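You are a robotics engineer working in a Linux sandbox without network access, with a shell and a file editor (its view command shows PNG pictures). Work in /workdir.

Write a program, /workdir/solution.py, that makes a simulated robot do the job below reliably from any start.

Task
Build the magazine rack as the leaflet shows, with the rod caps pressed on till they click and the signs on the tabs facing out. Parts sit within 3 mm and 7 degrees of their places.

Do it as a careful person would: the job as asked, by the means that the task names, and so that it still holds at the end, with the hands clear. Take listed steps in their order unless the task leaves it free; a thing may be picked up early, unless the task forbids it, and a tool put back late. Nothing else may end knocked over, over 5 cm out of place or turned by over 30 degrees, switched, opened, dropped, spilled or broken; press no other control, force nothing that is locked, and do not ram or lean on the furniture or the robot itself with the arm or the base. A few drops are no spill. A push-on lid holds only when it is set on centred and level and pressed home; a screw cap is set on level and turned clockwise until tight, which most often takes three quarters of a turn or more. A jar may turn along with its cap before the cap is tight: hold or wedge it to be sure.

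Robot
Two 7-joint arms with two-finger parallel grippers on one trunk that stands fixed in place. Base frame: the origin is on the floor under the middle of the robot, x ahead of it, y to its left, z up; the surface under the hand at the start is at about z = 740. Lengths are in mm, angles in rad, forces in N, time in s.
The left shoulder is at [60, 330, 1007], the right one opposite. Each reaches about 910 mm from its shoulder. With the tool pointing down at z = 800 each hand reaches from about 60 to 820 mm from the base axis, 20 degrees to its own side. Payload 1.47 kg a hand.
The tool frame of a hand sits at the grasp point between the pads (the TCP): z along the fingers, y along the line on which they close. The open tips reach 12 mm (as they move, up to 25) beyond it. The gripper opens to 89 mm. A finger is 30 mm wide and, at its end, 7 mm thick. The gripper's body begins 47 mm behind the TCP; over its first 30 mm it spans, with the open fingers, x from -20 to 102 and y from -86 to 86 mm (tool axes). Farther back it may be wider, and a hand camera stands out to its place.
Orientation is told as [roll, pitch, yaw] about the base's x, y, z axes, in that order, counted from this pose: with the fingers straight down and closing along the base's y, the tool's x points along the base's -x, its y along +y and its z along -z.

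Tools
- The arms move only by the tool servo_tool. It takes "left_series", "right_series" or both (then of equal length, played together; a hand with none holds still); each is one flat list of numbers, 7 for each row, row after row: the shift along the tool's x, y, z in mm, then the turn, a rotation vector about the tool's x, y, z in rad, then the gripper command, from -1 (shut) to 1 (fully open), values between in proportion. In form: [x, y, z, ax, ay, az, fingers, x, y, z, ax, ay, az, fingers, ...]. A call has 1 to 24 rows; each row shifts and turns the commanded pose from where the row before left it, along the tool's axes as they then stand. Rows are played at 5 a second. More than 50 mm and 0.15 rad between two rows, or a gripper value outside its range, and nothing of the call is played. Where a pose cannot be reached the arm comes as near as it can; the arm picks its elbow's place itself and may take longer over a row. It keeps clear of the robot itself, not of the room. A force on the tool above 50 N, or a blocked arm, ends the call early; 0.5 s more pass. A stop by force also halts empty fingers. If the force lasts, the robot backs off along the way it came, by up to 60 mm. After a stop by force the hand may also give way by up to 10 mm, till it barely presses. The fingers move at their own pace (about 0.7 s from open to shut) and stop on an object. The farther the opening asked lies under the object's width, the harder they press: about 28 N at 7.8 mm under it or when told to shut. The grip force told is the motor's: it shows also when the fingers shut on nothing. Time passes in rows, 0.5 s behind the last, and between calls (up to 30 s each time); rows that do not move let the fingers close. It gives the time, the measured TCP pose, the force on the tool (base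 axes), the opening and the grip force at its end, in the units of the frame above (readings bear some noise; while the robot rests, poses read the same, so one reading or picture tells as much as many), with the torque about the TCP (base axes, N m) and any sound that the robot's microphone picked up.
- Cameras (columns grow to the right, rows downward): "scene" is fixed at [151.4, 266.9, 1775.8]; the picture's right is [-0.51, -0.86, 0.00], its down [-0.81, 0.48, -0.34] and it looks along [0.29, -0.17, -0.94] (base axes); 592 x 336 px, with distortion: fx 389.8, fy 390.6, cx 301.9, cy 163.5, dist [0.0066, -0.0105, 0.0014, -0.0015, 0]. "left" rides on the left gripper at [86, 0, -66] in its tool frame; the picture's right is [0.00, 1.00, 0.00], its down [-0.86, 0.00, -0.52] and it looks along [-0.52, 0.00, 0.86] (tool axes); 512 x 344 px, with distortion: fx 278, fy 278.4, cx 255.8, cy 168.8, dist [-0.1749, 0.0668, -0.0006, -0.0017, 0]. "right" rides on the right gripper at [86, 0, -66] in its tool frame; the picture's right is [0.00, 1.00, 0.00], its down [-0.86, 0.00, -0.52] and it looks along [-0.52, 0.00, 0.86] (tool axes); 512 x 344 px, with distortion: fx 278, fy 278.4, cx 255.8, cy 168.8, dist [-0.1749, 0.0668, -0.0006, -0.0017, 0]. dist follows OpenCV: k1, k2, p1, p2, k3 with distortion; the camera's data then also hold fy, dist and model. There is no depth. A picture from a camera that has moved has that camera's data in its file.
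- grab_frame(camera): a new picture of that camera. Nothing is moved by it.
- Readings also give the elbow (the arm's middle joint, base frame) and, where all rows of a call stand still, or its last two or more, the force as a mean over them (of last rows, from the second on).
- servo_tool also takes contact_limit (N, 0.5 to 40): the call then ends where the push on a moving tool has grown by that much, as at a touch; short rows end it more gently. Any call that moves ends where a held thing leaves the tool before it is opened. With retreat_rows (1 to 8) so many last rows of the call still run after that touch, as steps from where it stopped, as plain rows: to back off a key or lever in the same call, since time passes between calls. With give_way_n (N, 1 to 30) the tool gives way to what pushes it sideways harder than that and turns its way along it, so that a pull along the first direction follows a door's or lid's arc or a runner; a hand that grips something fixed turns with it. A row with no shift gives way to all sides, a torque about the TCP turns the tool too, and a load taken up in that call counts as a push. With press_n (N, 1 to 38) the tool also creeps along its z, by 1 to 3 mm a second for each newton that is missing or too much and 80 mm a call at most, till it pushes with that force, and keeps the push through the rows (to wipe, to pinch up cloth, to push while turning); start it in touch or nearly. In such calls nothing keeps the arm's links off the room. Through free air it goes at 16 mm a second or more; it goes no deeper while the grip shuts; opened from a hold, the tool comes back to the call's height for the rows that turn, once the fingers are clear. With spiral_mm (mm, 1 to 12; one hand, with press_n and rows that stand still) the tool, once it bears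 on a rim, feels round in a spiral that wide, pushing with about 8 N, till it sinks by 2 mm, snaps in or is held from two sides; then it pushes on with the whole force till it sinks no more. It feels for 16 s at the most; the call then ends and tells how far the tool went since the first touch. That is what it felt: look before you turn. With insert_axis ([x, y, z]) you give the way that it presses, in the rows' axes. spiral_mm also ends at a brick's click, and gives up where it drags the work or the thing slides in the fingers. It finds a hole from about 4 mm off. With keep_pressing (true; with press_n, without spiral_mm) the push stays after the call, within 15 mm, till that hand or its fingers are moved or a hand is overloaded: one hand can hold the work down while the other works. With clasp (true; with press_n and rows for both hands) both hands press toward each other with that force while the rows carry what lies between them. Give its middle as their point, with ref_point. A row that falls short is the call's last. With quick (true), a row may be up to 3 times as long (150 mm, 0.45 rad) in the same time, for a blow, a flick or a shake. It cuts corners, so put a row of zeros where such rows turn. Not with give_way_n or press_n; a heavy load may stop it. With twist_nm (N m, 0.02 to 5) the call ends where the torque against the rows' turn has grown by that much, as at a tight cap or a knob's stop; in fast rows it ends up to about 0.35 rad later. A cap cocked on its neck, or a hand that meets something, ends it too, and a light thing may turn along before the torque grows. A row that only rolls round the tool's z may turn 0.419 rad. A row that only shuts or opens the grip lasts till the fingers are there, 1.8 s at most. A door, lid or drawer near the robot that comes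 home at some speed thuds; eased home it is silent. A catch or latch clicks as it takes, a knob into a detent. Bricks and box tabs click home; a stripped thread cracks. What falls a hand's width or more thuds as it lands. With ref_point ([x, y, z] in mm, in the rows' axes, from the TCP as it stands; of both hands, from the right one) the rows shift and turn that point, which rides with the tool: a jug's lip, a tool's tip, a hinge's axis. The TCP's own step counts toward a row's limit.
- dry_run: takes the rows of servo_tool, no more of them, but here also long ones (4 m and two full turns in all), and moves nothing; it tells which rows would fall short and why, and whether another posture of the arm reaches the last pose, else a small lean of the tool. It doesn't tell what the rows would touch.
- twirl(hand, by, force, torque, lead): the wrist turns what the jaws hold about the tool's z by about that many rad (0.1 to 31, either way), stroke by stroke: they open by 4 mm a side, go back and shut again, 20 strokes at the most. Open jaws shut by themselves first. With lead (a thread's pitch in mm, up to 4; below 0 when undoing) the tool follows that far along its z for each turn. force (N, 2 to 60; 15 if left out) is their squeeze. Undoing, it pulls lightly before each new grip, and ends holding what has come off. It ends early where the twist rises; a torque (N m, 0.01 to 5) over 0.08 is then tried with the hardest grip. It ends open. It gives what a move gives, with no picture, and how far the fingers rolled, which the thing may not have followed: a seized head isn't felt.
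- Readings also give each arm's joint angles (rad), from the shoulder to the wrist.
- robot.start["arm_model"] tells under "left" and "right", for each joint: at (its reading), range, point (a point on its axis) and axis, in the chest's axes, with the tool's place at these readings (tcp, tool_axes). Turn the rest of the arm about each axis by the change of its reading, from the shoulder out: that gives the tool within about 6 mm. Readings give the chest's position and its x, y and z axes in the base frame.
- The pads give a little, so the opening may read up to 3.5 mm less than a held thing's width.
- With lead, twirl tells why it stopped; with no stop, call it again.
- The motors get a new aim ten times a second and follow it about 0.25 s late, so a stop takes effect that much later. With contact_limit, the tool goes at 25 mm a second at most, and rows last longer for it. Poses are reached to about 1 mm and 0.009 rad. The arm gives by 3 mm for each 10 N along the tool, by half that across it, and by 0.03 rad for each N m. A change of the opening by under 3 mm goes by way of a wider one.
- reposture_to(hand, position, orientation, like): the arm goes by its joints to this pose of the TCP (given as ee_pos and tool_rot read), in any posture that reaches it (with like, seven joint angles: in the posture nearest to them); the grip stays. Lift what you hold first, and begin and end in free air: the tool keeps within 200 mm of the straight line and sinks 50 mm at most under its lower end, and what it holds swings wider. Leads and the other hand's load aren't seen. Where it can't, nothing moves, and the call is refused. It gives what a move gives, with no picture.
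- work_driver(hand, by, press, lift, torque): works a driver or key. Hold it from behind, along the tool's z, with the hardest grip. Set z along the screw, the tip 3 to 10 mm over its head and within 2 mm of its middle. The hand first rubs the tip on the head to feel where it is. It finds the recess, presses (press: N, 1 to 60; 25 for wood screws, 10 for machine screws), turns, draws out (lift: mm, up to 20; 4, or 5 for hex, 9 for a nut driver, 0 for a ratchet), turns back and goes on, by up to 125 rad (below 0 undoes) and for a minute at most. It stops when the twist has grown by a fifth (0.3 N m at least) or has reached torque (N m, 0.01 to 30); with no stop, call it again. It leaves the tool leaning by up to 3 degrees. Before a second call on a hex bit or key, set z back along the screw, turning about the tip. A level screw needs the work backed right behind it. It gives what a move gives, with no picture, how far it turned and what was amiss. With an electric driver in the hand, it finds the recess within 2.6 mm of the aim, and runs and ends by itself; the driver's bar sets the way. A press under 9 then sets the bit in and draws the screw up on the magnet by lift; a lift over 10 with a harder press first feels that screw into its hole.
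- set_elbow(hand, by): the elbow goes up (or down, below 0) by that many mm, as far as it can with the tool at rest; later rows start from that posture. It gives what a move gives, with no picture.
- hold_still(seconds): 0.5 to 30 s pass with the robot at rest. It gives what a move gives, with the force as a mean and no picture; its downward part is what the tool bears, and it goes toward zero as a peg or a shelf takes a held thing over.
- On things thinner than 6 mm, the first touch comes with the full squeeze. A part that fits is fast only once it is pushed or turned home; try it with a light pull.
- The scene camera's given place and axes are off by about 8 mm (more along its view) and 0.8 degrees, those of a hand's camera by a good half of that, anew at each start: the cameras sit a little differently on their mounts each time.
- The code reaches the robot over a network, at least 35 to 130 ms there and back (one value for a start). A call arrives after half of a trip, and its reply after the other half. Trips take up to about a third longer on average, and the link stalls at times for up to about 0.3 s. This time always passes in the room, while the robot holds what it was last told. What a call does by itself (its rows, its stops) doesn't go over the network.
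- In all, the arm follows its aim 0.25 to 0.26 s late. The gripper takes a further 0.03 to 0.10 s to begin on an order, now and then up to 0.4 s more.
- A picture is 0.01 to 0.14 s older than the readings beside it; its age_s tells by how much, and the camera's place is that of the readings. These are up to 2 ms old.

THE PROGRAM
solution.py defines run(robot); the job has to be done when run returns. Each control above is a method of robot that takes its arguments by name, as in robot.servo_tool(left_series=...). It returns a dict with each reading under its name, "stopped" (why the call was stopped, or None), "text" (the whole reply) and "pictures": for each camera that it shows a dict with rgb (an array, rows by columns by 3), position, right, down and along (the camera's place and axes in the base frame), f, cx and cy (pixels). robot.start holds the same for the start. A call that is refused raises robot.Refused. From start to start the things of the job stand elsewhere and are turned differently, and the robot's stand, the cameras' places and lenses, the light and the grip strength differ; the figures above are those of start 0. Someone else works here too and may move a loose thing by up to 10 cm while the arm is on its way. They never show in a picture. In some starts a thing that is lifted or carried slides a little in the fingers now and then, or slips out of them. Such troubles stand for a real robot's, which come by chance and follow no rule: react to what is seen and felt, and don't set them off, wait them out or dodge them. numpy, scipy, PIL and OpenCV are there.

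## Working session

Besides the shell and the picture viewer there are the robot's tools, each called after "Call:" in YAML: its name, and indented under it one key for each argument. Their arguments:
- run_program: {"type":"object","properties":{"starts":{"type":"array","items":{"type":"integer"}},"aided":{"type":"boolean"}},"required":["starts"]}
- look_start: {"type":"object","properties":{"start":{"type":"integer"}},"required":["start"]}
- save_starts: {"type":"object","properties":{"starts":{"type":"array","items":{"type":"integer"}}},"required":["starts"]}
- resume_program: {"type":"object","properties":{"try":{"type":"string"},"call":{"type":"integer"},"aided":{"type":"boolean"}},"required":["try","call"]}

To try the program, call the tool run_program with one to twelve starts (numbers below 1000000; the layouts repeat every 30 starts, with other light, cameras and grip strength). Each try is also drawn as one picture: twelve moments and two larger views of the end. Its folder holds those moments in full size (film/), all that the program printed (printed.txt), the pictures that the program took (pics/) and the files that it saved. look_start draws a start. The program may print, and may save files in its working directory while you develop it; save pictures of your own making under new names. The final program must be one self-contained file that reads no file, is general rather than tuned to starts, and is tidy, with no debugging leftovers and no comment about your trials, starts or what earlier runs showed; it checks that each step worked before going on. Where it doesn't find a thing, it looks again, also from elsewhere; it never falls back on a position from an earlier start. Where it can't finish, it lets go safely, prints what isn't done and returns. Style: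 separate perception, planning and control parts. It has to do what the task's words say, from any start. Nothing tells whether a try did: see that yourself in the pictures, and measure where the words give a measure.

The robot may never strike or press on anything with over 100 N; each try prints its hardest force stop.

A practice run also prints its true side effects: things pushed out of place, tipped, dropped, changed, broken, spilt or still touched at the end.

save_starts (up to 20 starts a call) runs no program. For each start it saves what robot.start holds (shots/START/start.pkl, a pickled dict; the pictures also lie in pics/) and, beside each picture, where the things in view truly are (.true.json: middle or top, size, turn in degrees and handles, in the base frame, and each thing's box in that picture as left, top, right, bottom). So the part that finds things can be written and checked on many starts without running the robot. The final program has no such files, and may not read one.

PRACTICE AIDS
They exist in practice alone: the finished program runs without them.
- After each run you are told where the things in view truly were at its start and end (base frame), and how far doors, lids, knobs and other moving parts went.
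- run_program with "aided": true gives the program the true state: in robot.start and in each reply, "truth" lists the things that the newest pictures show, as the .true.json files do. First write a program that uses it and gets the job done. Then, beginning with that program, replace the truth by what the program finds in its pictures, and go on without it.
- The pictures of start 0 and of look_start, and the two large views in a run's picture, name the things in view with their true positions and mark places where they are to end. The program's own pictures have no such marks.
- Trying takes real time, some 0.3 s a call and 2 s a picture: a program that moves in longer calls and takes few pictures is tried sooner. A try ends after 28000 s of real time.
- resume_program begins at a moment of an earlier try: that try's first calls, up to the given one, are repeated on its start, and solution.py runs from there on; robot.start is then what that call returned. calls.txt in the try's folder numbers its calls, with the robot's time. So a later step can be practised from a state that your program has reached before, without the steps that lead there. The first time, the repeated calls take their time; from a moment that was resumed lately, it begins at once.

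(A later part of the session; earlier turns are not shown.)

View /tmp/a.png

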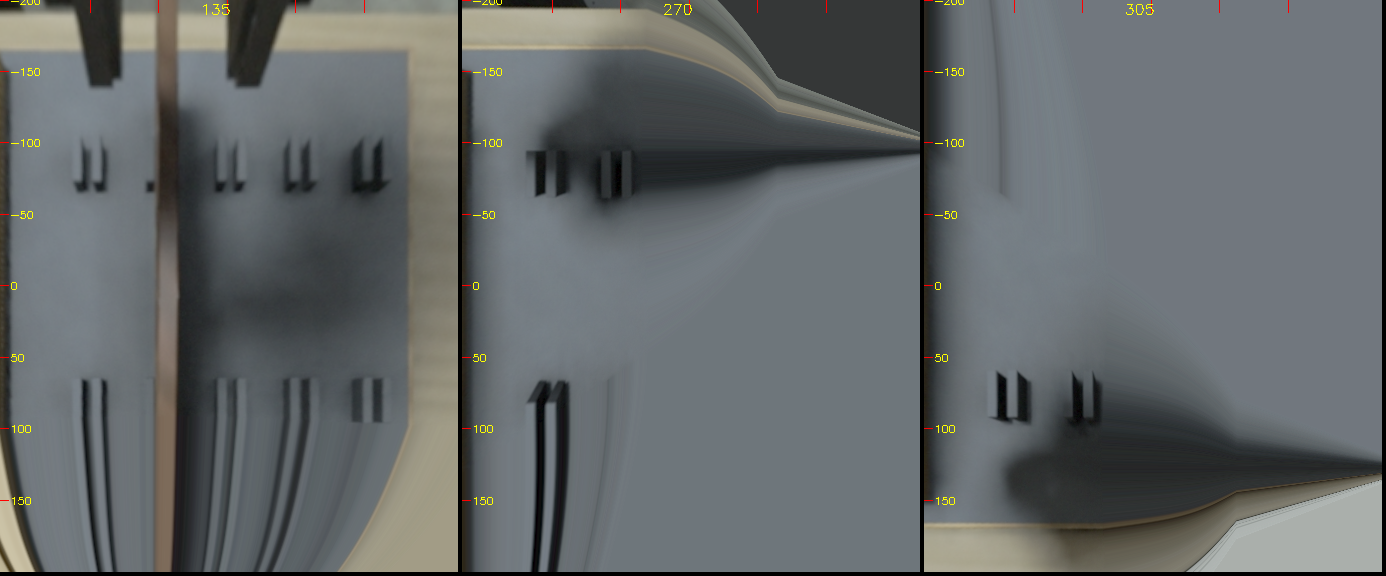

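```bash
cd /workdir && cat build.sh && wc -l src/*.py && cat src/1_head.py src/2_kit.py src/3_vision.py
```

```text
#!/bin/bash
# build.sh ["python line"]  -> solution.py with dev hooks
{ cat src/[1-9]*.py; echo; echo "$1"; cat dev/hook.py; } > solution.py
python3 -m py_compile solution.py
  102 src/1_head.py
   56 src/2_kit.py
  256 src/3_vision.py
  306 src/4_things.py
  169 src/5_plan.py
  158 src/6_control.py
  497 src/7_steps.py
 1544 total
"""Builds the magazine rack of the leaflet: dividers, end boards, tie rods, rod caps and season tabs.

Lengths are in mm and forces in N; angles are in degrees unless they are rotation vectors.
The rack's frame lies in the middle of the base's top face: x along the slots, away from the tabs,
y to the left, z up.
"""
from functools import partial
from typing import Callable, NamedTuple

import cv2
import numpy as np
from scipy import ndimage
from scipy.spatial import ConvexHull
from scipy.spatial.transform import Rotation


class Trouble(Exception):
    """A step could not be done."""


class Lost(Trouble):
    """A part has left the fingers."""


# ---------------------------------------------------------------------------------------------
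# Geometry
# ---------------------------------------------------------------------------------------------

def rotation(rotvec):
    return cv2.Rodrigues(np.asarray(rotvec, float))[0]


def rotvec_of(matrix):
    return Rotation.from_matrix(matrix).as_rotvec()


def unit(vectors):
    return vectors / np.maximum(np.linalg.norm(vectors, axis=-1, keepdims=True), 1e-9)


class Pose:
    """A place with its axes. `a @ b` chains poses, `a @ points` carries points along."""

    def __init__(self, p=(0, 0, 0), axes=np.eye(3)):
        self.p = np.array(p, float)
        self.axes = np.array(axes, float)

    def __matmul__(self, other):
        if isinstance(other, Pose):
            return Pose(self @ other.p, self.axes @ other.axes)
        return np.asarray(other, float) @ self.axes.T + self.p

    def inv(self):
        return Pose(-self.p @ self.axes, self.axes.T)

    def shifted(self, shift):
        """Moved along the axes of the outer frame."""
        return Pose(self.p + shift, self.axes)

    def nudged(self, step):
        """Moved by a shift and a rotation vector in its own axes."""
        return self @ Pose(step[:3], rotation(step[3:6]))

    def step_to(self, other):
        """The shift and rotation vector, in its own axes, that lead to the other pose."""
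        between = self.inv() @ other
        return np.r_[between.p, rotvec_of(between.axes)]

    @property
    def yaw(self):
        return np.degrees(np.arctan2(-self.axes[0, 1], self.axes[1, 1]))


def at(x=0.0, y=0.0, z=0.0, roll=0.0, pitch=0.0, yaw=0.0):
    return Pose((x, y, z), Rotation.from_euler("xyz", (roll, pitch, yaw), degrees=True).as_matrix())


def distance(a, b):
    return np.linalg.norm(a.p - b.p)


def grid(xs=(0,), ys=(0,), zs=(0,)):
    return np.stack(np.meshgrid(xs, ys, zs, indexing="ij"), -1).reshape(-1, 3).astype(float)


def span(reach, step):
    count = int(round(reach / step))
    return step * np.arange(-count, count + 1)


UP = np.array([0, 0, 1.0])
FINGERS_DOWN = Pose(axes=np.diag([-1.0, 1.0, -1.0]))
CAMERA_MOUNT = Pose((86.3, 0, -66), np.array([[0, 1, 0], [-0.85574, 0, -0.5174], [-0.5174, 0, 0.85574]]).T)
FULL_GAP = 89.0
TABLE_Z = 740.0


def tip_reach(gap):
    """How far the finger tips stand out beyond the TCP at this opening."""
    return np.interp(gap, (0, 30, 45, 65, FULL_GAP), (25, 25, 23.5, 19.5, 12))


# ---------------------------------------------------------------------------------------------
# The kit and its leaflet
# ---------------------------------------------------------------------------------------------

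MAT_Z = TABLE_Z + 9                # top of the project board
BASE_SIZE = (300.0, 210.0, 20.0)
SLOT_PITCH = 42.0
SLOT_X, SLOT_SIZE = 12.0, (251.2, 7.2)
TAB_SLOT_X, TAB_SLOT_SIZE = -134.1, (5.0, 33.2)
SLOT_DEPTH = 10.0


class Plate(NamedTuple):
    """A flat part. Its frame lies in the middle of its lower edge: x along it, y across, z up."""
    name: str
    thickness: float
    half_outline: tuple            # (x, z) from the lower corner round to the middle of the top
    tilt: float = 2.5              # with which it is dipped into its slot, one corner first,
    inset: float = 4.0             # how far from the slot's end,
    last_tilt: float = 0.0         # and the tilt that it keeps until it is let go

    @property
    def length(self):
        return 2 * self.half_outline[0][0]

    @property
    def height(self):
        return self.half_outline[-1][1]

    @property
    def outline(self):
        return [*self.half_outline, *((-x, z) for x, z in self.half_outline[-2::-1])]


DIVIDER = Plate("divider", 6.0, ((125, 0), (125, 111), (121, 121), (111, 125), (0, 125)))
END_BOARD = Plate("end board", 6.0, ((125, 0), (125, 118), (120, 127), (97, 141), (50, 156), (0, 160)))
# A tab stays tilted away from its left neighbour, which leaves room for the finger between them.
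TAB = Plate("tab", 4.0, ((16, 0), (16, 36), (12, 40), (0, 40)), tilt=13, inset=2, last_tilt=7)
SIGN_Z = 22.0                      # the middle of a tab's sign
HOLE_X, HOLE_Z = 112.0, 85.0       # the rod holes in a board's frame

# Round parts as (y, radius) along their axis. A rod's frame lies under its head, y toward its tip;
# a cap's lies in its mouth, y toward its closed end.
ROD_LENGTH = 190.0
ROD_SHAFT = ((0, 4), (ROD_LENGTH - 4, 4), (ROD_LENGTH, 1.6))
ROD_HEAD = ((-20, 8), (-19, 10), (-17, 11), (-3, 11), (-1, 10), (0, 8))
CAP_BODY = ((0, 10), (1, 11), (18, 11), (21, 10), (22, 8))
CAP_BORE_DEPTH = 13.0
ROD_REST = 18.0                    # how high the kit holds a rod's axis over the project board

# The leaflet's steps; slots count from the middle one to the left.
DIVIDER_SLOTS = (1, 0, -1)
END_BOARD_SLOTS = (-2, 2)
TABS_FROM_LEFT = ("green", "pink", "yellow", "blue")


# ---------------------------------------------------------------------------------------------
# Perception: cameras and the fitting of outlines
# ---------------------------------------------------------------------------------------------

BRIGHT = np.float32([0.5, 0.4, 0.1])
LUMA = np.float32([0.3, 0.59, 0.11])
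GAMMA = 2.2
GOOD_FIT = 0.6                     # the share of an outline that lies on edges when the thing is found,
FAIR_FIT = 0.4                     # and the share that will do where it is known to be


class Camera:
    """A hand camera, with what is known of the errors in its given place and of its colour cast."""

    def __init__(self):
        self.mount_error = np.zeros(6)
        self.offsets = []
        self.grey = np.ones(3, np.float32)

    def note_offset(self, given_tool, read_tool):
        self.offsets.append(np.r_[given_tool.p - read_tool.p, rotvec_of(given_tool.axes @ read_tool.axes.T)])

    def tool_pose(self, given_tool):
        offset = np.median(self.offsets, axis=0)
        return Pose(given_tool.p - offset[:3], rotation(-offset[3:]) @ given_tool.axes)


class View:
    """One picture of a hand camera."""

    def __init__(self, picture, camera, read_tool, gap):
        self.rgb = picture["rgb"].astype(np.float32) / camera.grey
        self.focal = np.array([picture["f"], picture.get("fy", picture["f"])])
        self.centre = np.array([picture["cx"], picture["cy"]])
        self.distortion = picture.get("dist", np.zeros(5))
        axes = np.array([picture["right"], picture["down"], picture["along"]]).T
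        self.given_tool = Pose(picture["position"], rotation(rotvec_of(axes))) @ CAMERA_MOUNT.inv()
        self.camera = camera
        camera.note_offset(self.given_tool, read_tool)
        self.update()
        self.free = self._free_of_fingers(gap)
        self._slopes = {}

    def update(self):
        self.tool = self.camera.tool_pose(self.given_tool)
        self.pose = (self.tool @ CAMERA_MOUNT).nudged(self.camera.mount_error)

    def _free_of_fingers(self, gap):
        covered = np.ones(self.rgb.shape[:2], np.uint8)
        covered[5:-5, 5:-5] = 0
        tip = tip_reach(gap) - 1.3
        for sections in (((0, 0, 8), (17, 0, 9)), ((17, 0, 13), (40, -1, 14)), ((36, -1, 18), (62, -gap / 6, 34))):
            corners = np.array([(x, gap / 2 + y, tip - back) for back, *ys in sections for y in ys for x in (-16, 17)])
            for side in (1, -1):
                pixels = self.project(self.tool @ (corners * (1, side, 1)))
                cv2.fillConvexPoly(covered, cv2.convexHull(np.round(pixels).astype(np.int32)), 1)
        return 1 - cv2.dilate(covered, np.ones((5, 5), np.uint8))

    def project(self, points, pose=None):
        """Pixels of points in the base frame."""
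        local = (pose or self.pose).inv() @ points
        depth = np.maximum(local[..., 2], 1e-3)
        x, y = np.clip(local[..., 0] / depth, -2, 2), np.clip(local[..., 1] / depth, -2, 2)
        k1, k2, p1, p2, k3 = self.distortion
        r2 = x * x + y * y
        gain = 1 + r2 * (k1 + r2 * (k2 + r2 * k3))
        u = x * gain + 2 * p1 * x * y + p2 * (r2 + 2 * x * x)
        v = y * gain + 2 * p2 * x * y + p1 * (r2 + 2 * y * y)
        return np.stack([u, v], -1) * self.focal + self.centre

    def on_plane(self, pixel, plane):
        """The point of a plane that a pixel shows, in the plane's frame."""
        lens = np.array([[self.focal[0], 0, self.centre[0]], [0, self.focal[1], self.centre[1]], [0, 0, 1]])
        flat = cv2.undistortPoints(np.float64(pixel).reshape(1, 1, 2), lens, np.float64(self.distortion))
        eye = plane.inv() @ self.pose
        ray = eye.axes @ np.r_[flat.ravel(), 1]
        return eye.p - ray * eye.p[2] / min(ray[2], -1e-3)

    @staticmethod
    def sample(image, pixels, how=cv2.INTER_LINEAR):
        flat = pixels.reshape(-1, 2).astype(np.float32)
        table = np.resize(flat, (-(-len(flat) // 256), 256, 2))
        values = cv2.remap(image, table, None, how, borderMode=cv2.BORDER_REPLICATE)
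        return values.reshape(-1, *image.shape[2:])[:len(flat)].reshape(*pixels.shape[:-1], *image.shape[2:])

    def shows(self, pixels):
        return self.sample(self.free, pixels, cv2.INTER_NEAREST) > 0

    def colours(self, points):
        """The colours at those of the points that are in view."""
        pixels = self.project(points)
        return self.sample(self.rgb, pixels)[self.shows(pixels)]

    def from_above(self, plane, xs, ys):
        """The picture as it falls on a plane's grid (rows along x), and where it is valid."""
        pixels = self.project(plane @ grid(xs, ys)).reshape(len(xs), len(ys), 2)
        return self.sample(self.rgb, pixels), self.shows(pixels)

    def layers(self, tint):
        return self.rgb if tint is None else (self.rgb @ np.float32(tint))[..., None]

    def slopes(self, tint):
        """Change per pixel to the right and downward, as a share of the brightness there."""
        key = None if tint is None else tuple(tint)
        if key not in self._slopes:
            smooth = cv2.GaussianBlur(self.layers(tint), (0, 0), 0.8).reshape(*self.free.shape, -1)
            level = cv2.GaussianBlur(self.rgb @ BRIGHT, (0, 0), 2)[..., None] + 15
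            self._slopes[key] = [np.gradient(smooth, axis=axis) / level for axis in (1, 0)]
        return self._slopes[key]


class Outline(NamedTuple):
    """Short pieces of edge: where they lie, which way they run and which way is outside."""
    points: np.ndarray
    along: np.ndarray
    outward: np.ndarray

    def placed(self, pose):
        return Outline(pose @ self.points, self.along @ pose.axes.T, self.outward @ pose.axes.T)

    def only(self, keep):
        return Outline(*(part[keep] for part in self))

    def seen_in(self, view):
        """Pixels, directions and outward normals in a picture."""
        pixels = view.project(self.points)
        along = unit(view.project(self.points + 0.5 * self.along) - pixels)
        normal = along[:, ::-1] * (1, -1)
        outside = ((view.project(self.points + 0.5 * self.outward) - pixels) * normal).sum(1)
        return pixels, along, normal * np.where(outside < 0, -1, 1)[:, None]


def joined(outlines):
    return Outline(*(np.concatenate(parts) for parts in zip(*outlines)))


def edge(a, b, outward, step):
    a, b = np.array(a, float), np.array(b, float)
    count = max(1, int(round(np.linalg.norm(b - a) / step)))
    share = (np.arange(count)[:, None] + 0.5) / count
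    return Outline(a + share * (b - a), np.tile(unit(b - a), (count, 1)), np.tile(outward, (count, 1)).astype(float))


def silhouette(vertices, eye, step):
    """The outline of a convex body as seen from a point."""
    middle = vertices.mean(0)
    forward = unit(middle - eye)
    across = np.linalg.svd(forward[None])[2][1:]
    rays = vertices - eye
    ring = vertices[ConvexHull(rays @ across.T / np.maximum(rays @ forward, 1)[:, None]).vertices]
    pieces = []
    for a, b in zip(ring, np.roll(ring, -1, 0)):
        outward = unit(np.cross(b - a, a - eye))
        pieces.append(edge(a, b, outward * np.sign(outward @ (a - middle)), step))
    return joined(pieces)


class Shape(NamedTuple):
    """How a thing looks: its outline for an eye in its frame, and a tint that is stronger inside it."""
    outline: Callable
    tint: object = None

    def placed(self, pose, view):
        return self.outline(pose.inv() @ view.pose.p).placed(pose)


class Found(NamedTuple):
    pose: Pose
    quality: float


def edge_strength(view, shape, pose, shifts):
    """How well the outline lies on edges of the picture, for each of many shifts of the pose."""
    outline = shape.placed(pose, view)
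    _, along, normal = outline.seen_in(view)
    pixels = view.project(outline.points + shifts[:, None])
    right, down = (view.sample(slope, pixels).reshape(*pixels.shape[:2], -1) for slope in view.slopes(shape.tint))
    across = right * normal[:, :1] + down * normal[:, 1:]
    lengthwise = np.linalg.norm(right * along[:, :1] + down * along[:, 1:], axis=-1)
    across = np.linalg.norm(across, axis=-1) if shape.tint is None else -across[..., 0]
    strength = np.maximum(across - lengthwise, 0)
    shown = view.shows(pixels)
    return (shown * strength / (strength + 0.06)).sum(1) / np.maximum(shown.sum(1), 0.5 * shown.shape[1])


def search(views, shape, poses, shifts):
    """For each shift (in the poses' own axes), the best of the poses; the best fitting come first."""
    scores = np.array([np.mean([edge_strength(view, shape, pose, shifts @ pose.axes.T) for view in views], axis=0)
                       for pose in poses])
    best = scores.max(0)
    for index in np.argsort(-best):
        yield Found(poses[scores[:, index].argmax()] @ Pose(shifts[index]), best[index])


def nearby_edges(view, outline, tint, reach):
    """The edges of a picture within so many pixels of an outline: pixels, normals, found, in view."""
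    pixels, along, normal = outline.seen_in(view)
    offsets = span(reach + 2, 0.5)
    line = pixels[:, None] + normal[:, None] * offsets[:, None]
    strip = np.stack([line + side * along[:, None] for side in (-1, 0, 1)])
    colours = view.sample(view.rgb, strip, cv2.INTER_CUBIC).mean(0)
    level = (colours @ BRIGHT).mean(1)
    if reach < 3 and (tint is None or tint is BRIGHT):     # a lens blurs linear light, so edges lie true in that
        scale = level[:, None, None] + 5
        colours = scale / GAMMA * (np.maximum(colours, 0) / scale) ** GAMMA
    slope = 2 * ndimage.gaussian_filter1d(colours, 1.2, axis=1, order=1, mode="nearest")
    slope = np.linalg.norm(slope, axis=-1) / 1.7 if tint is None else -slope @ np.float32(tint)
    before, here, after = slope[:, 3:-5], slope[:, 4:-4], slope[:, 5:-3]
    peaks = np.where((here >= before) & (here > after), here, 0)
    pick = np.arange(len(pixels)), np.argmax(peaks * np.exp(-0.5 * (offsets[4:-4] / reach) ** 2), axis=1)
    bend = np.minimum(before[pick] - 2 * here[pick] + after[pick], -1e-6)
    offset = offsets[4:-4][pick[1]] + 0.25 * np.clip((before[pick] - after[pick]) / bend, -2, 2)
    shown = view.shows(pixels)
    found = shown & (peaks[pick] > 1.5 + 0.02 * level)
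    return pixels + normal * offset[:, None], normal, found, shown


def solve(misses, start, slack, softness, worth=60):
    """Robust least squares on misses in pixels, with each unknown held near 0 by its slack.

    Neighbouring misses err alike, so together they count as no more than `worth` measurements.
    """
    values = start.copy()
    base = misses(values)
    if len(base) < 4:
        return values
    nudges = np.minimum(slack, 1) * 1e-2
    slopes = np.stack([(misses(values + step) - base) / size for step, size in zip(np.diag(nudges), nudges)], 1)
    trust = min(1.0, worth / len(base)) / 0.25 ** 2
    for _ in range(8):
        miss = base + slopes @ (values - start)
        weighted = slopes.T * (trust / (1 + (miss / softness) ** 2))
        values = values - np.linalg.solve(weighted @ slopes + np.diag(slack ** -2.0),
                                          weighted @ miss + values / slack ** 2)
    return values


def fit(views, shape, guess, slack, reaches=(4, 2.5, 1.5)):
    """Lays a shape on the pictures' edges. The slack is how far off the guess may be (mm and degrees)."""
    slack = np.r_[slack[:3], np.radians(slack[3:]), 0.2] + 1e-4
    values = np.zeros(7)
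    for reach in reaches:
        pose = guess.nudged(values)
        outlines = [shape.outline(pose.inv() @ view.pose.p) for view in views]
        edges = [nearby_edges(view, outline.placed(pose), shape.tint, reach) for view, outline in zip(views, outlines)]

        def misses(trial):
            moved = guess.nudged(trial)
            return np.concatenate([((view.project(moved @ outline.points) - pixels) * normal).sum(1)[found] + trial[6]
                                   for view, outline, (pixels, normal, found, _) in zip(views, outlines, edges)])

        values = solve(misses, values, slack, softness=reach / 4)
    expected = sum(max(shown.sum(), 0.4 * len(shown)) for *_, shown in edges)
    return Found(guess.nudged(values), np.sum(np.abs(misses(values)) < 0.7) / expected)
```

```bash
cd /workdir && cat src/4_things.py
```

```text
# ---------------------------------------------------------------------------------------------
# Perception: the base and the calibration of the cameras on it
# ---------------------------------------------------------------------------------------------

def slot_rectangles():
    """(x, y, length, width) of the base's slots."""
    return ([(SLOT_X, k * SLOT_PITCH, *SLOT_SIZE) for k in range(-2, 3)]
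            + [(TAB_SLOT_X, (k - 1.5) * SLOT_PITCH, *TAB_SLOT_SIZE) for k in range(4)])


def rectangle_outline(x, y, length, width, sense, step):
    pieces = []
    for side in (-1, 1):
        dx, dy = length / 2 - 2, width / 2 - 2
        pieces.append(edge((x - dx, y + side * width / 2, 0), (x + dx, y + side * width / 2, 0),
                           (0, side * sense, 0), step[0]))
        pieces.append(edge((x + side * length / 2, y - dy, 0), (x + side * length / 2, y + dy, 0),
                           (side * sense, 0, 0), step[1]))
    return joined(pieces)


BASE_RIM = rectangle_outline(0, 0, *BASE_SIZE[:2], 1, (12, 8))
BASE_OUTLINE = joined([BASE_RIM, *(rectangle_outline(*slot, -1, (16, 5)) for slot in slot_rectangles())])
BASE_SHAPE = Shape(lambda eye: BASE_OUTLINE, BRIGHT)


def hidden_by(box, points, eye):
    """Which points lie in or behind a box, given by its lowest and highest corner."""
    shares = (box[:, None] - points) / (eye - points + 1e-9)
    enter, leave = shares.min(0).max(1), shares.max(0).min(1)
    return (leave > np.maximum(enter, 0)) & (enter < 1)


def base_shape(boxes):
    """What the parts that stand in these boxes leave to be seen of the base."""
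    def outline(eye):
        hidden = np.zeros(len(BASE_OUTLINE.points), bool)
        for box in boxes:
            hidden |= hidden_by(box, BASE_OUTLINE.points, eye)
        return BASE_OUTLINE.only(~hidden)
    return Shape(outline, BRIGHT)


def box_round(plate, slot):
    """The room that a plate takes up in its slot, however it leans."""
    reach = plate.thickness / 2 + 0.05 * plate.height
    corners = slot @ grid((-plate.length / 2 - 2, plate.length / 2 + 2), (-reach, reach), (-1, plate.height - 8))
    return np.array([corners.min(0), corners.max(0)])


def relief(grey, valid):
    """Brightness against that of the surroundings, so that shadows count for little."""
    level = np.log(np.maximum(grey, 0) + 10).astype(np.float32)
    weight = valid.astype(np.float32)
    around = cv2.GaussianBlur(level * weight, (0, 0), 4) / (cv2.GaussianBlur(weight, (0, 0), 4) + 1e-6)
    return np.clip(cv2.GaussianBlur(level, (0, 0), 0.7) - around, -0.3, 0.3) * weight


def base_pattern(yaw, cell):
    """The base as it looks from above when turned so."""
    steps = span(184, cell / 2)
    x, y, _ = (at(yaw=yaw).inv() @ grid(steps, steps)).T
    grey = np.where((np.abs(x) < BASE_SIZE[0] / 2) & (np.abs(y) < BASE_SIZE[1] / 2), 170.0, 80.0)
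    for slot_x, slot_y, length, width in slot_rectangles():
        grey[(np.abs(x - slot_x) < length / 2) & (np.abs(y - slot_y) < width / 2)] = 60
    grey = cv2.GaussianBlur(grey.reshape(len(steps), -1), (0, 0), 0.8)[::2, ::2]
    return relief(grey, np.ones_like(grey))


def find_base(view, height=MAT_Z + BASE_SIZE[2]):
    """Searches a whole picture for the base."""
    cell = 2.0
    xs, ys = view.pose.p[0] + span(420, cell), view.pose.p[1] + span(560, cell)
    colours, valid = view.from_above(at(z=height), xs, ys)
    picture = relief(colours @ BRIGHT, valid)
    best = Found(Pose(), -np.inf)
    for yaw in span(45, 1.5):
        pattern = base_pattern(yaw, cell)
        match = cv2.matchTemplate(picture, pattern, cv2.TM_CCORR)
        row, column = np.array(np.unravel_index(match.argmax(), match.shape)) + len(pattern) // 2
        if match.max() > best.quality:
            best = Found(at(xs[row], ys[column], height, yaw=yaw), match.max())
    return fit([view], BASE_SHAPE, best.pose, (5, 5, 8, 0.5, 0.5, 2))


def refit_base(views, shape, rack):
    """The base near where it stood."""
    return fit(views, shape, rack, (3, 3, 0, 0, 0, 1), reaches=(8, 4, 2.5, 1.5))


def refind_base(views, shape, rack):
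    """The base where it stood or, if it fits clearly better there, anywhere around."""
    near = refit_base(views, shape, rack)
    poses = [rack @ at(yaw=yaw) for yaw in span(15, 1.5)]
    candidates = distinct(search(views, shape, poses, grid(span(110, 2.5), span(110, 2.5))), (10, 10, 9), 8)
    far = max((refit_base(views, shape, rough.pose) for rough in candidates), key=lambda found: found.quality)
    return far if far.quality > near.quality + 0.1 else near


def calibrate(views, rack):
    """Finds the cameras' mounting errors and the base's pose from pictures of the base from several sides."""
    cameras = list(dict.fromkeys(view.camera for view in views))
    on_rim = (np.arange(len(BASE_OUTLINE.points)) < len(BASE_RIM.points)).astype(int)
    level = at(*rack.p, yaw=rack.yaw)
    slack = np.r_[20, 20, 10, 5e-4, 5e-4, 0.05, np.tile([6, 6, 6, 0.01, 0.01, 0.01, 0.4, 0.4], len(cameras))]
    values = np.r_[np.zeros(6), *(np.r_[camera.mount_error, 0, 0] for camera in cameras)]

    def share_of(trial, camera):
        return trial[6:].reshape(-1, 8)[cameras.index(camera)]

    def apply():
        for camera in cameras:
            camera.mount_error = share_of(values, camera)[:6]
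        for view in views:
            view.update()

    def misses(trial):
        points = level.nudged(trial) @ BASE_OUTLINE.points
        result = []
        for view, (pixels, normal, found, _) in zip(views, edges):
            own = share_of(trial, view.camera)
            projected = view.project(points, (view.tool @ CAMERA_MOUNT).nudged(own))
            result.append((((projected - pixels) * normal).sum(1) + own[6 + on_rim])[found])
        return np.concatenate(result)

    apply()
    rough = [next(search([view], BASE_SHAPE, [rack], grid(span(14, 1), span(14, 1)))).pose for view in views]
    poses = [fit([view], BASE_SHAPE, pose, (5, 5, 8, 1, 1, 1)).pose for view, pose in zip(views, rough)]
    for reach in (2.5, 2.5, 2, 1.5):
        edges = [nearby_edges(view, BASE_OUTLINE.placed(pose), BRIGHT, reach) for view, pose in zip(views, poses)]
        for softness in (3, 1, 0.3):
            values = solve(misses, values, slack, softness, worth=150 * len(views))
        apply()
        poses = [level.nudged(values)] * len(views)
    shown = sum(shown.sum() for *_, shown in edges)
    return Found(poses[0], np.sum(np.abs(misses(values)) < 0.7) / max(shown, 1))


# ---------------------------------------------------------------------------------------------
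# Perception: the loose parts
# ---------------------------------------------------------------------------------------------

class Colour(NamedTuple):
    hue: float
    hue_slack: float
    least_saturation: float
    tint: tuple

    def matches(self, rgb, leeway=0.0):
        hue, saturation, value = cv2.cvtColor(np.float32(rgb).reshape(1, -1, 3), cv2.COLOR_RGB2HSV)[0].T
        like = np.abs((hue - self.hue + 180) % 360 - 180) < self.hue_slack
        return (like & (saturation > self.least_saturation - leeway) & (value > 15)).reshape(np.shape(rgb)[:-1])


COLOURS = {
    "red": Colour(0, 12, 0.6, (1, -0.6, -0.4)),
    "green": Colour(115, 40, 0.35, (-0.5, 1, -0.5)),
    "pink": Colour(345, 25, 0.27, (0.7, -1, 0.3)),
    "yellow": Colour(44, 14, 0.7, (0.6, 0.4, -1)),
    "blue": Colour(213, 22, 0.5, (-1, 0, 1)),
}
WOOD = (0.7, 0, -0.7)


def grey_of_mat(views, mat):
    """The colour in which pictures show the grey project board beside the base."""
    beside = mat @ grid(span(150, 20), (-140, -125, 125, 140))
    colours = np.concatenate([view.colours(beside) for view in views])
    colours = colours[colours.sum(1) > 60]
    return np.median(colours / colours.mean(1, keepdims=True), axis=0)


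def plate_vertices(plate):
    return np.array([(x, side * plate.thickness / 2, z) for x, z in plate.outline for side in (-1, 1)], float)


def round_vertices(profile):
    turns = np.linspace(0, 2 * np.pi, 20, endpoint=False)
    return np.array([(radius * np.cos(turn), y, radius * np.sin(turn)) for y, radius in profile for turn in turns])


def body_shape(bodies, step, tint=None, shown=None):
    """A thing made of convex bodies; `shown` picks the points of its outline that nothing covers."""
    def outline(eye):
        whole = joined([silhouette(vertices, eye, step) for vertices in bodies])
        return whole.only(shown(*whole.points.T)) if shown else whole
    return Shape(outline, tint)


def top_edge_shape(plate, tint):
    """The narrow upper face of a standing board, which shows even among other boards."""
    top = plate.outline[2:-2]
    half = plate.thickness / 2
    outline = joined([edge((a[0], side * half, a[1]), (b[0], side * half, b[1]), (0, side, 0), 6)
                      for a, b in zip(top, top[1:]) for side in (-1, 1)])
    return Shape(lambda eye: outline, tint)


def face_shape(plate, step):
    """The face of a flat part that is turned toward the eye."""
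    def outline(eye):
        y = np.sign(eye[1]) * plate.thickness / 2
        corners = plate.outline
        return joined([edge((a[0], y, a[1]), (b[0], y, b[1]), unit(np.array([b[1] - a[1], 0, a[0] - b[0]])), step)
                       for a, b in zip(corners, corners[1:] + corners[:1])])
    return Shape(outline)


def distinct(candidates, apart, count):
    """The first few of the candidates that do not lie on an earlier one."""
    kept = []
    for candidate in candidates:
        if all((np.abs(other.pose.step_to(candidate.pose)[:3]) > apart).any() for other in kept):
            kept.append(candidate)
            if len(kept) == count:
                break
    return kept


def colour_spots(view, colour, plane):
    """Where patches of a colour lie on a plane, in its frame; the purest and largest come first."""
    for leeway in (0, 0.1, 0.2):
        mask = cv2.morphologyEx(np.uint8(colour.matches(view.rgb, leeway)) * view.free, cv2.MORPH_OPEN, np.ones((3, 3)))
        _, _, sizes, centres = cv2.connectedComponentsWithStats(mask)
        areas = sizes[:, cv2.CC_STAT_AREA]
        yield from (view.on_plane(centres[k], plane) for k in np.argsort(-areas) if k and 30 < areas[k] < 5000)


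def best_fits(views, shape, candidates, slack):
    fits = [fit(views, shape, candidate.pose, slack) for candidate in candidates]
    for f in fits: note('cand', P6(f.pose), round(f.quality, 2))
    return sorted((found for found in fits if found.quality > GOOD_FIT), key=lambda found: -found.quality)


def find_boards(views, mat, part):
    """Boards that stand on the project board, left of the base."""
    near = BASE_SIZE[1] / 2 + 10
    shifts = grid(span(96, 8), np.arange(near, near + 350))
    candidates = distinct(search(views, part.at_rest, [mat], shifts), (300, 15, 9), 4)
    return best_fits(views, part.at_rest, candidates, (3, 2, 1, 0, 0, 1))


def find_rods(views, mat, part):
    """Rods that lie on their rests, right of the base."""
    shifts = grid(span(170, 2), span(90, 3) - BASE_SIZE[1] / 2 - ROD_LENGTH - 70, [ROD_REST])
    candidates = distinct(search(views, part.at_rest, [mat], shifts), (15, 300, 9), 3)
    return best_fits(views, part.at_rest, candidates, (2, 3, 1, 0.5, 0, 1))


def find_coloured(views, mat, part):
    """Small parts of one colour that lie or stand on the project board, right of the base."""
    level = mat @ at(z=part.height)
    spots = [Found(level @ Pose(spot), 1) for view in views for spot in colour_spots(view, part.colour, level)
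             if -550 < spot[1] < -BASE_SIZE[1] / 2 - 15 and abs(spot[0]) < 220]
    candidates = []
    for spot, _ in distinct(spots, (8, 8, 9), 6):
        poses = [spot @ at(yaw=part.yaw + turn) @ Pose(-part.middle) for turn in span(10, 10)]
        candidates.append(next(search(views, part.at_rest, poses, grid(span(12, 1), span(12, 1)))))
    return best_fits(views, part.at_rest, distinct(candidates, (10, 10, 9), 4), (2, 2, 0.5, 0.5, 0, 4))


def find_carried(view, part, guess):
    """A part between the fingers, where it may have slid and turned."""
    pads = part.grasp @ at(z=tip_reach(part.width) - 8)
    poses = [guess @ pads @ at(pitch=turn) @ pads.inv() for turn in span(12, 0.75)]
    rough = next(search([view], part.carried, poses, part.slides))
    fits = (fit([view], part.carried, pose, part.play, reaches=(6, 4, 2.5, 1.5)) for pose in (guess, rough.pose))
    unmoved, moved = fits
    note('   carried', P6(guess.inv() @ unmoved.pose), round(unmoved.quality, 2), P6(guess.inv() @ moved.pose), round(moved.quality, 2))
    return moved if moved.quality > unmoved.quality + 0.05 else unmoved


def sign_pattern(view, poses):
    """The sign on a tab's face for each of its poses, freed of the picture's brightness and contrast."""
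    xs, zs = span(10.5, 0.7), SIGN_Z + span(11.2, 0.7)
    face = grid(xs, [TAB.thickness / 2], zs)
    pixels = view.project(np.array([pose @ face for pose in poses]))
    pattern = np.log(view.sample(view.rgb @ LUMA, pixels) + 10).reshape(len(poses), len(xs), len(zs))
    pattern = ndimage.gaussian_filter(pattern, (0, 0.7, 0.7)) - ndimage.gaussian_filter(pattern, (0, 2, 2))
    return unit(pattern.reshape(len(poses), -1))


def follow_sign(view, sign, guess):
    """A tab between the fingers, by its sign as it looked when the tab was taken."""
    def moved(x, y, z, roll):
        return guess @ at(x, y, z + SIGN_Z, roll=roll) @ at(z=-SIGN_Z)

    def patterns(trials):
        return sign_pattern(view, [moved(*trial) for trial in trials])

    trials = np.insert(grid(span(4, 0.8), np.arange(-14, 4, 0.7), span(12, 4)), 0, 0, axis=1)
    best = trials[np.argmax(patterns(trials) @ sign)]
    reluctance = np.diag([1e-2, 2e-3, 4e-4, 2e-3])
    for _ in range(12):
        slopes = (patterns(best + 0.25 * np.eye(4)) - patterns(best - 0.25 * np.eye(4))) / 0.5
        best = best + np.linalg.solve(slopes @ slopes.T + reluctance,
                                      slopes @ (sign - patterns([best])[0]) - reluctance @ best)
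    return Found(moved(*best), patterns([best])[0] @ sign)


def find_along(views, shape, place, reach):
    """A part of the rack that may have shifted across the boards."""
    rough = next(search(views, shape, [place], grid([0], span(reach, 0.5))))
    return fit(views, shape, rough.pose, (0.5, 2, 0.5, 0, 0, 0.3))
```

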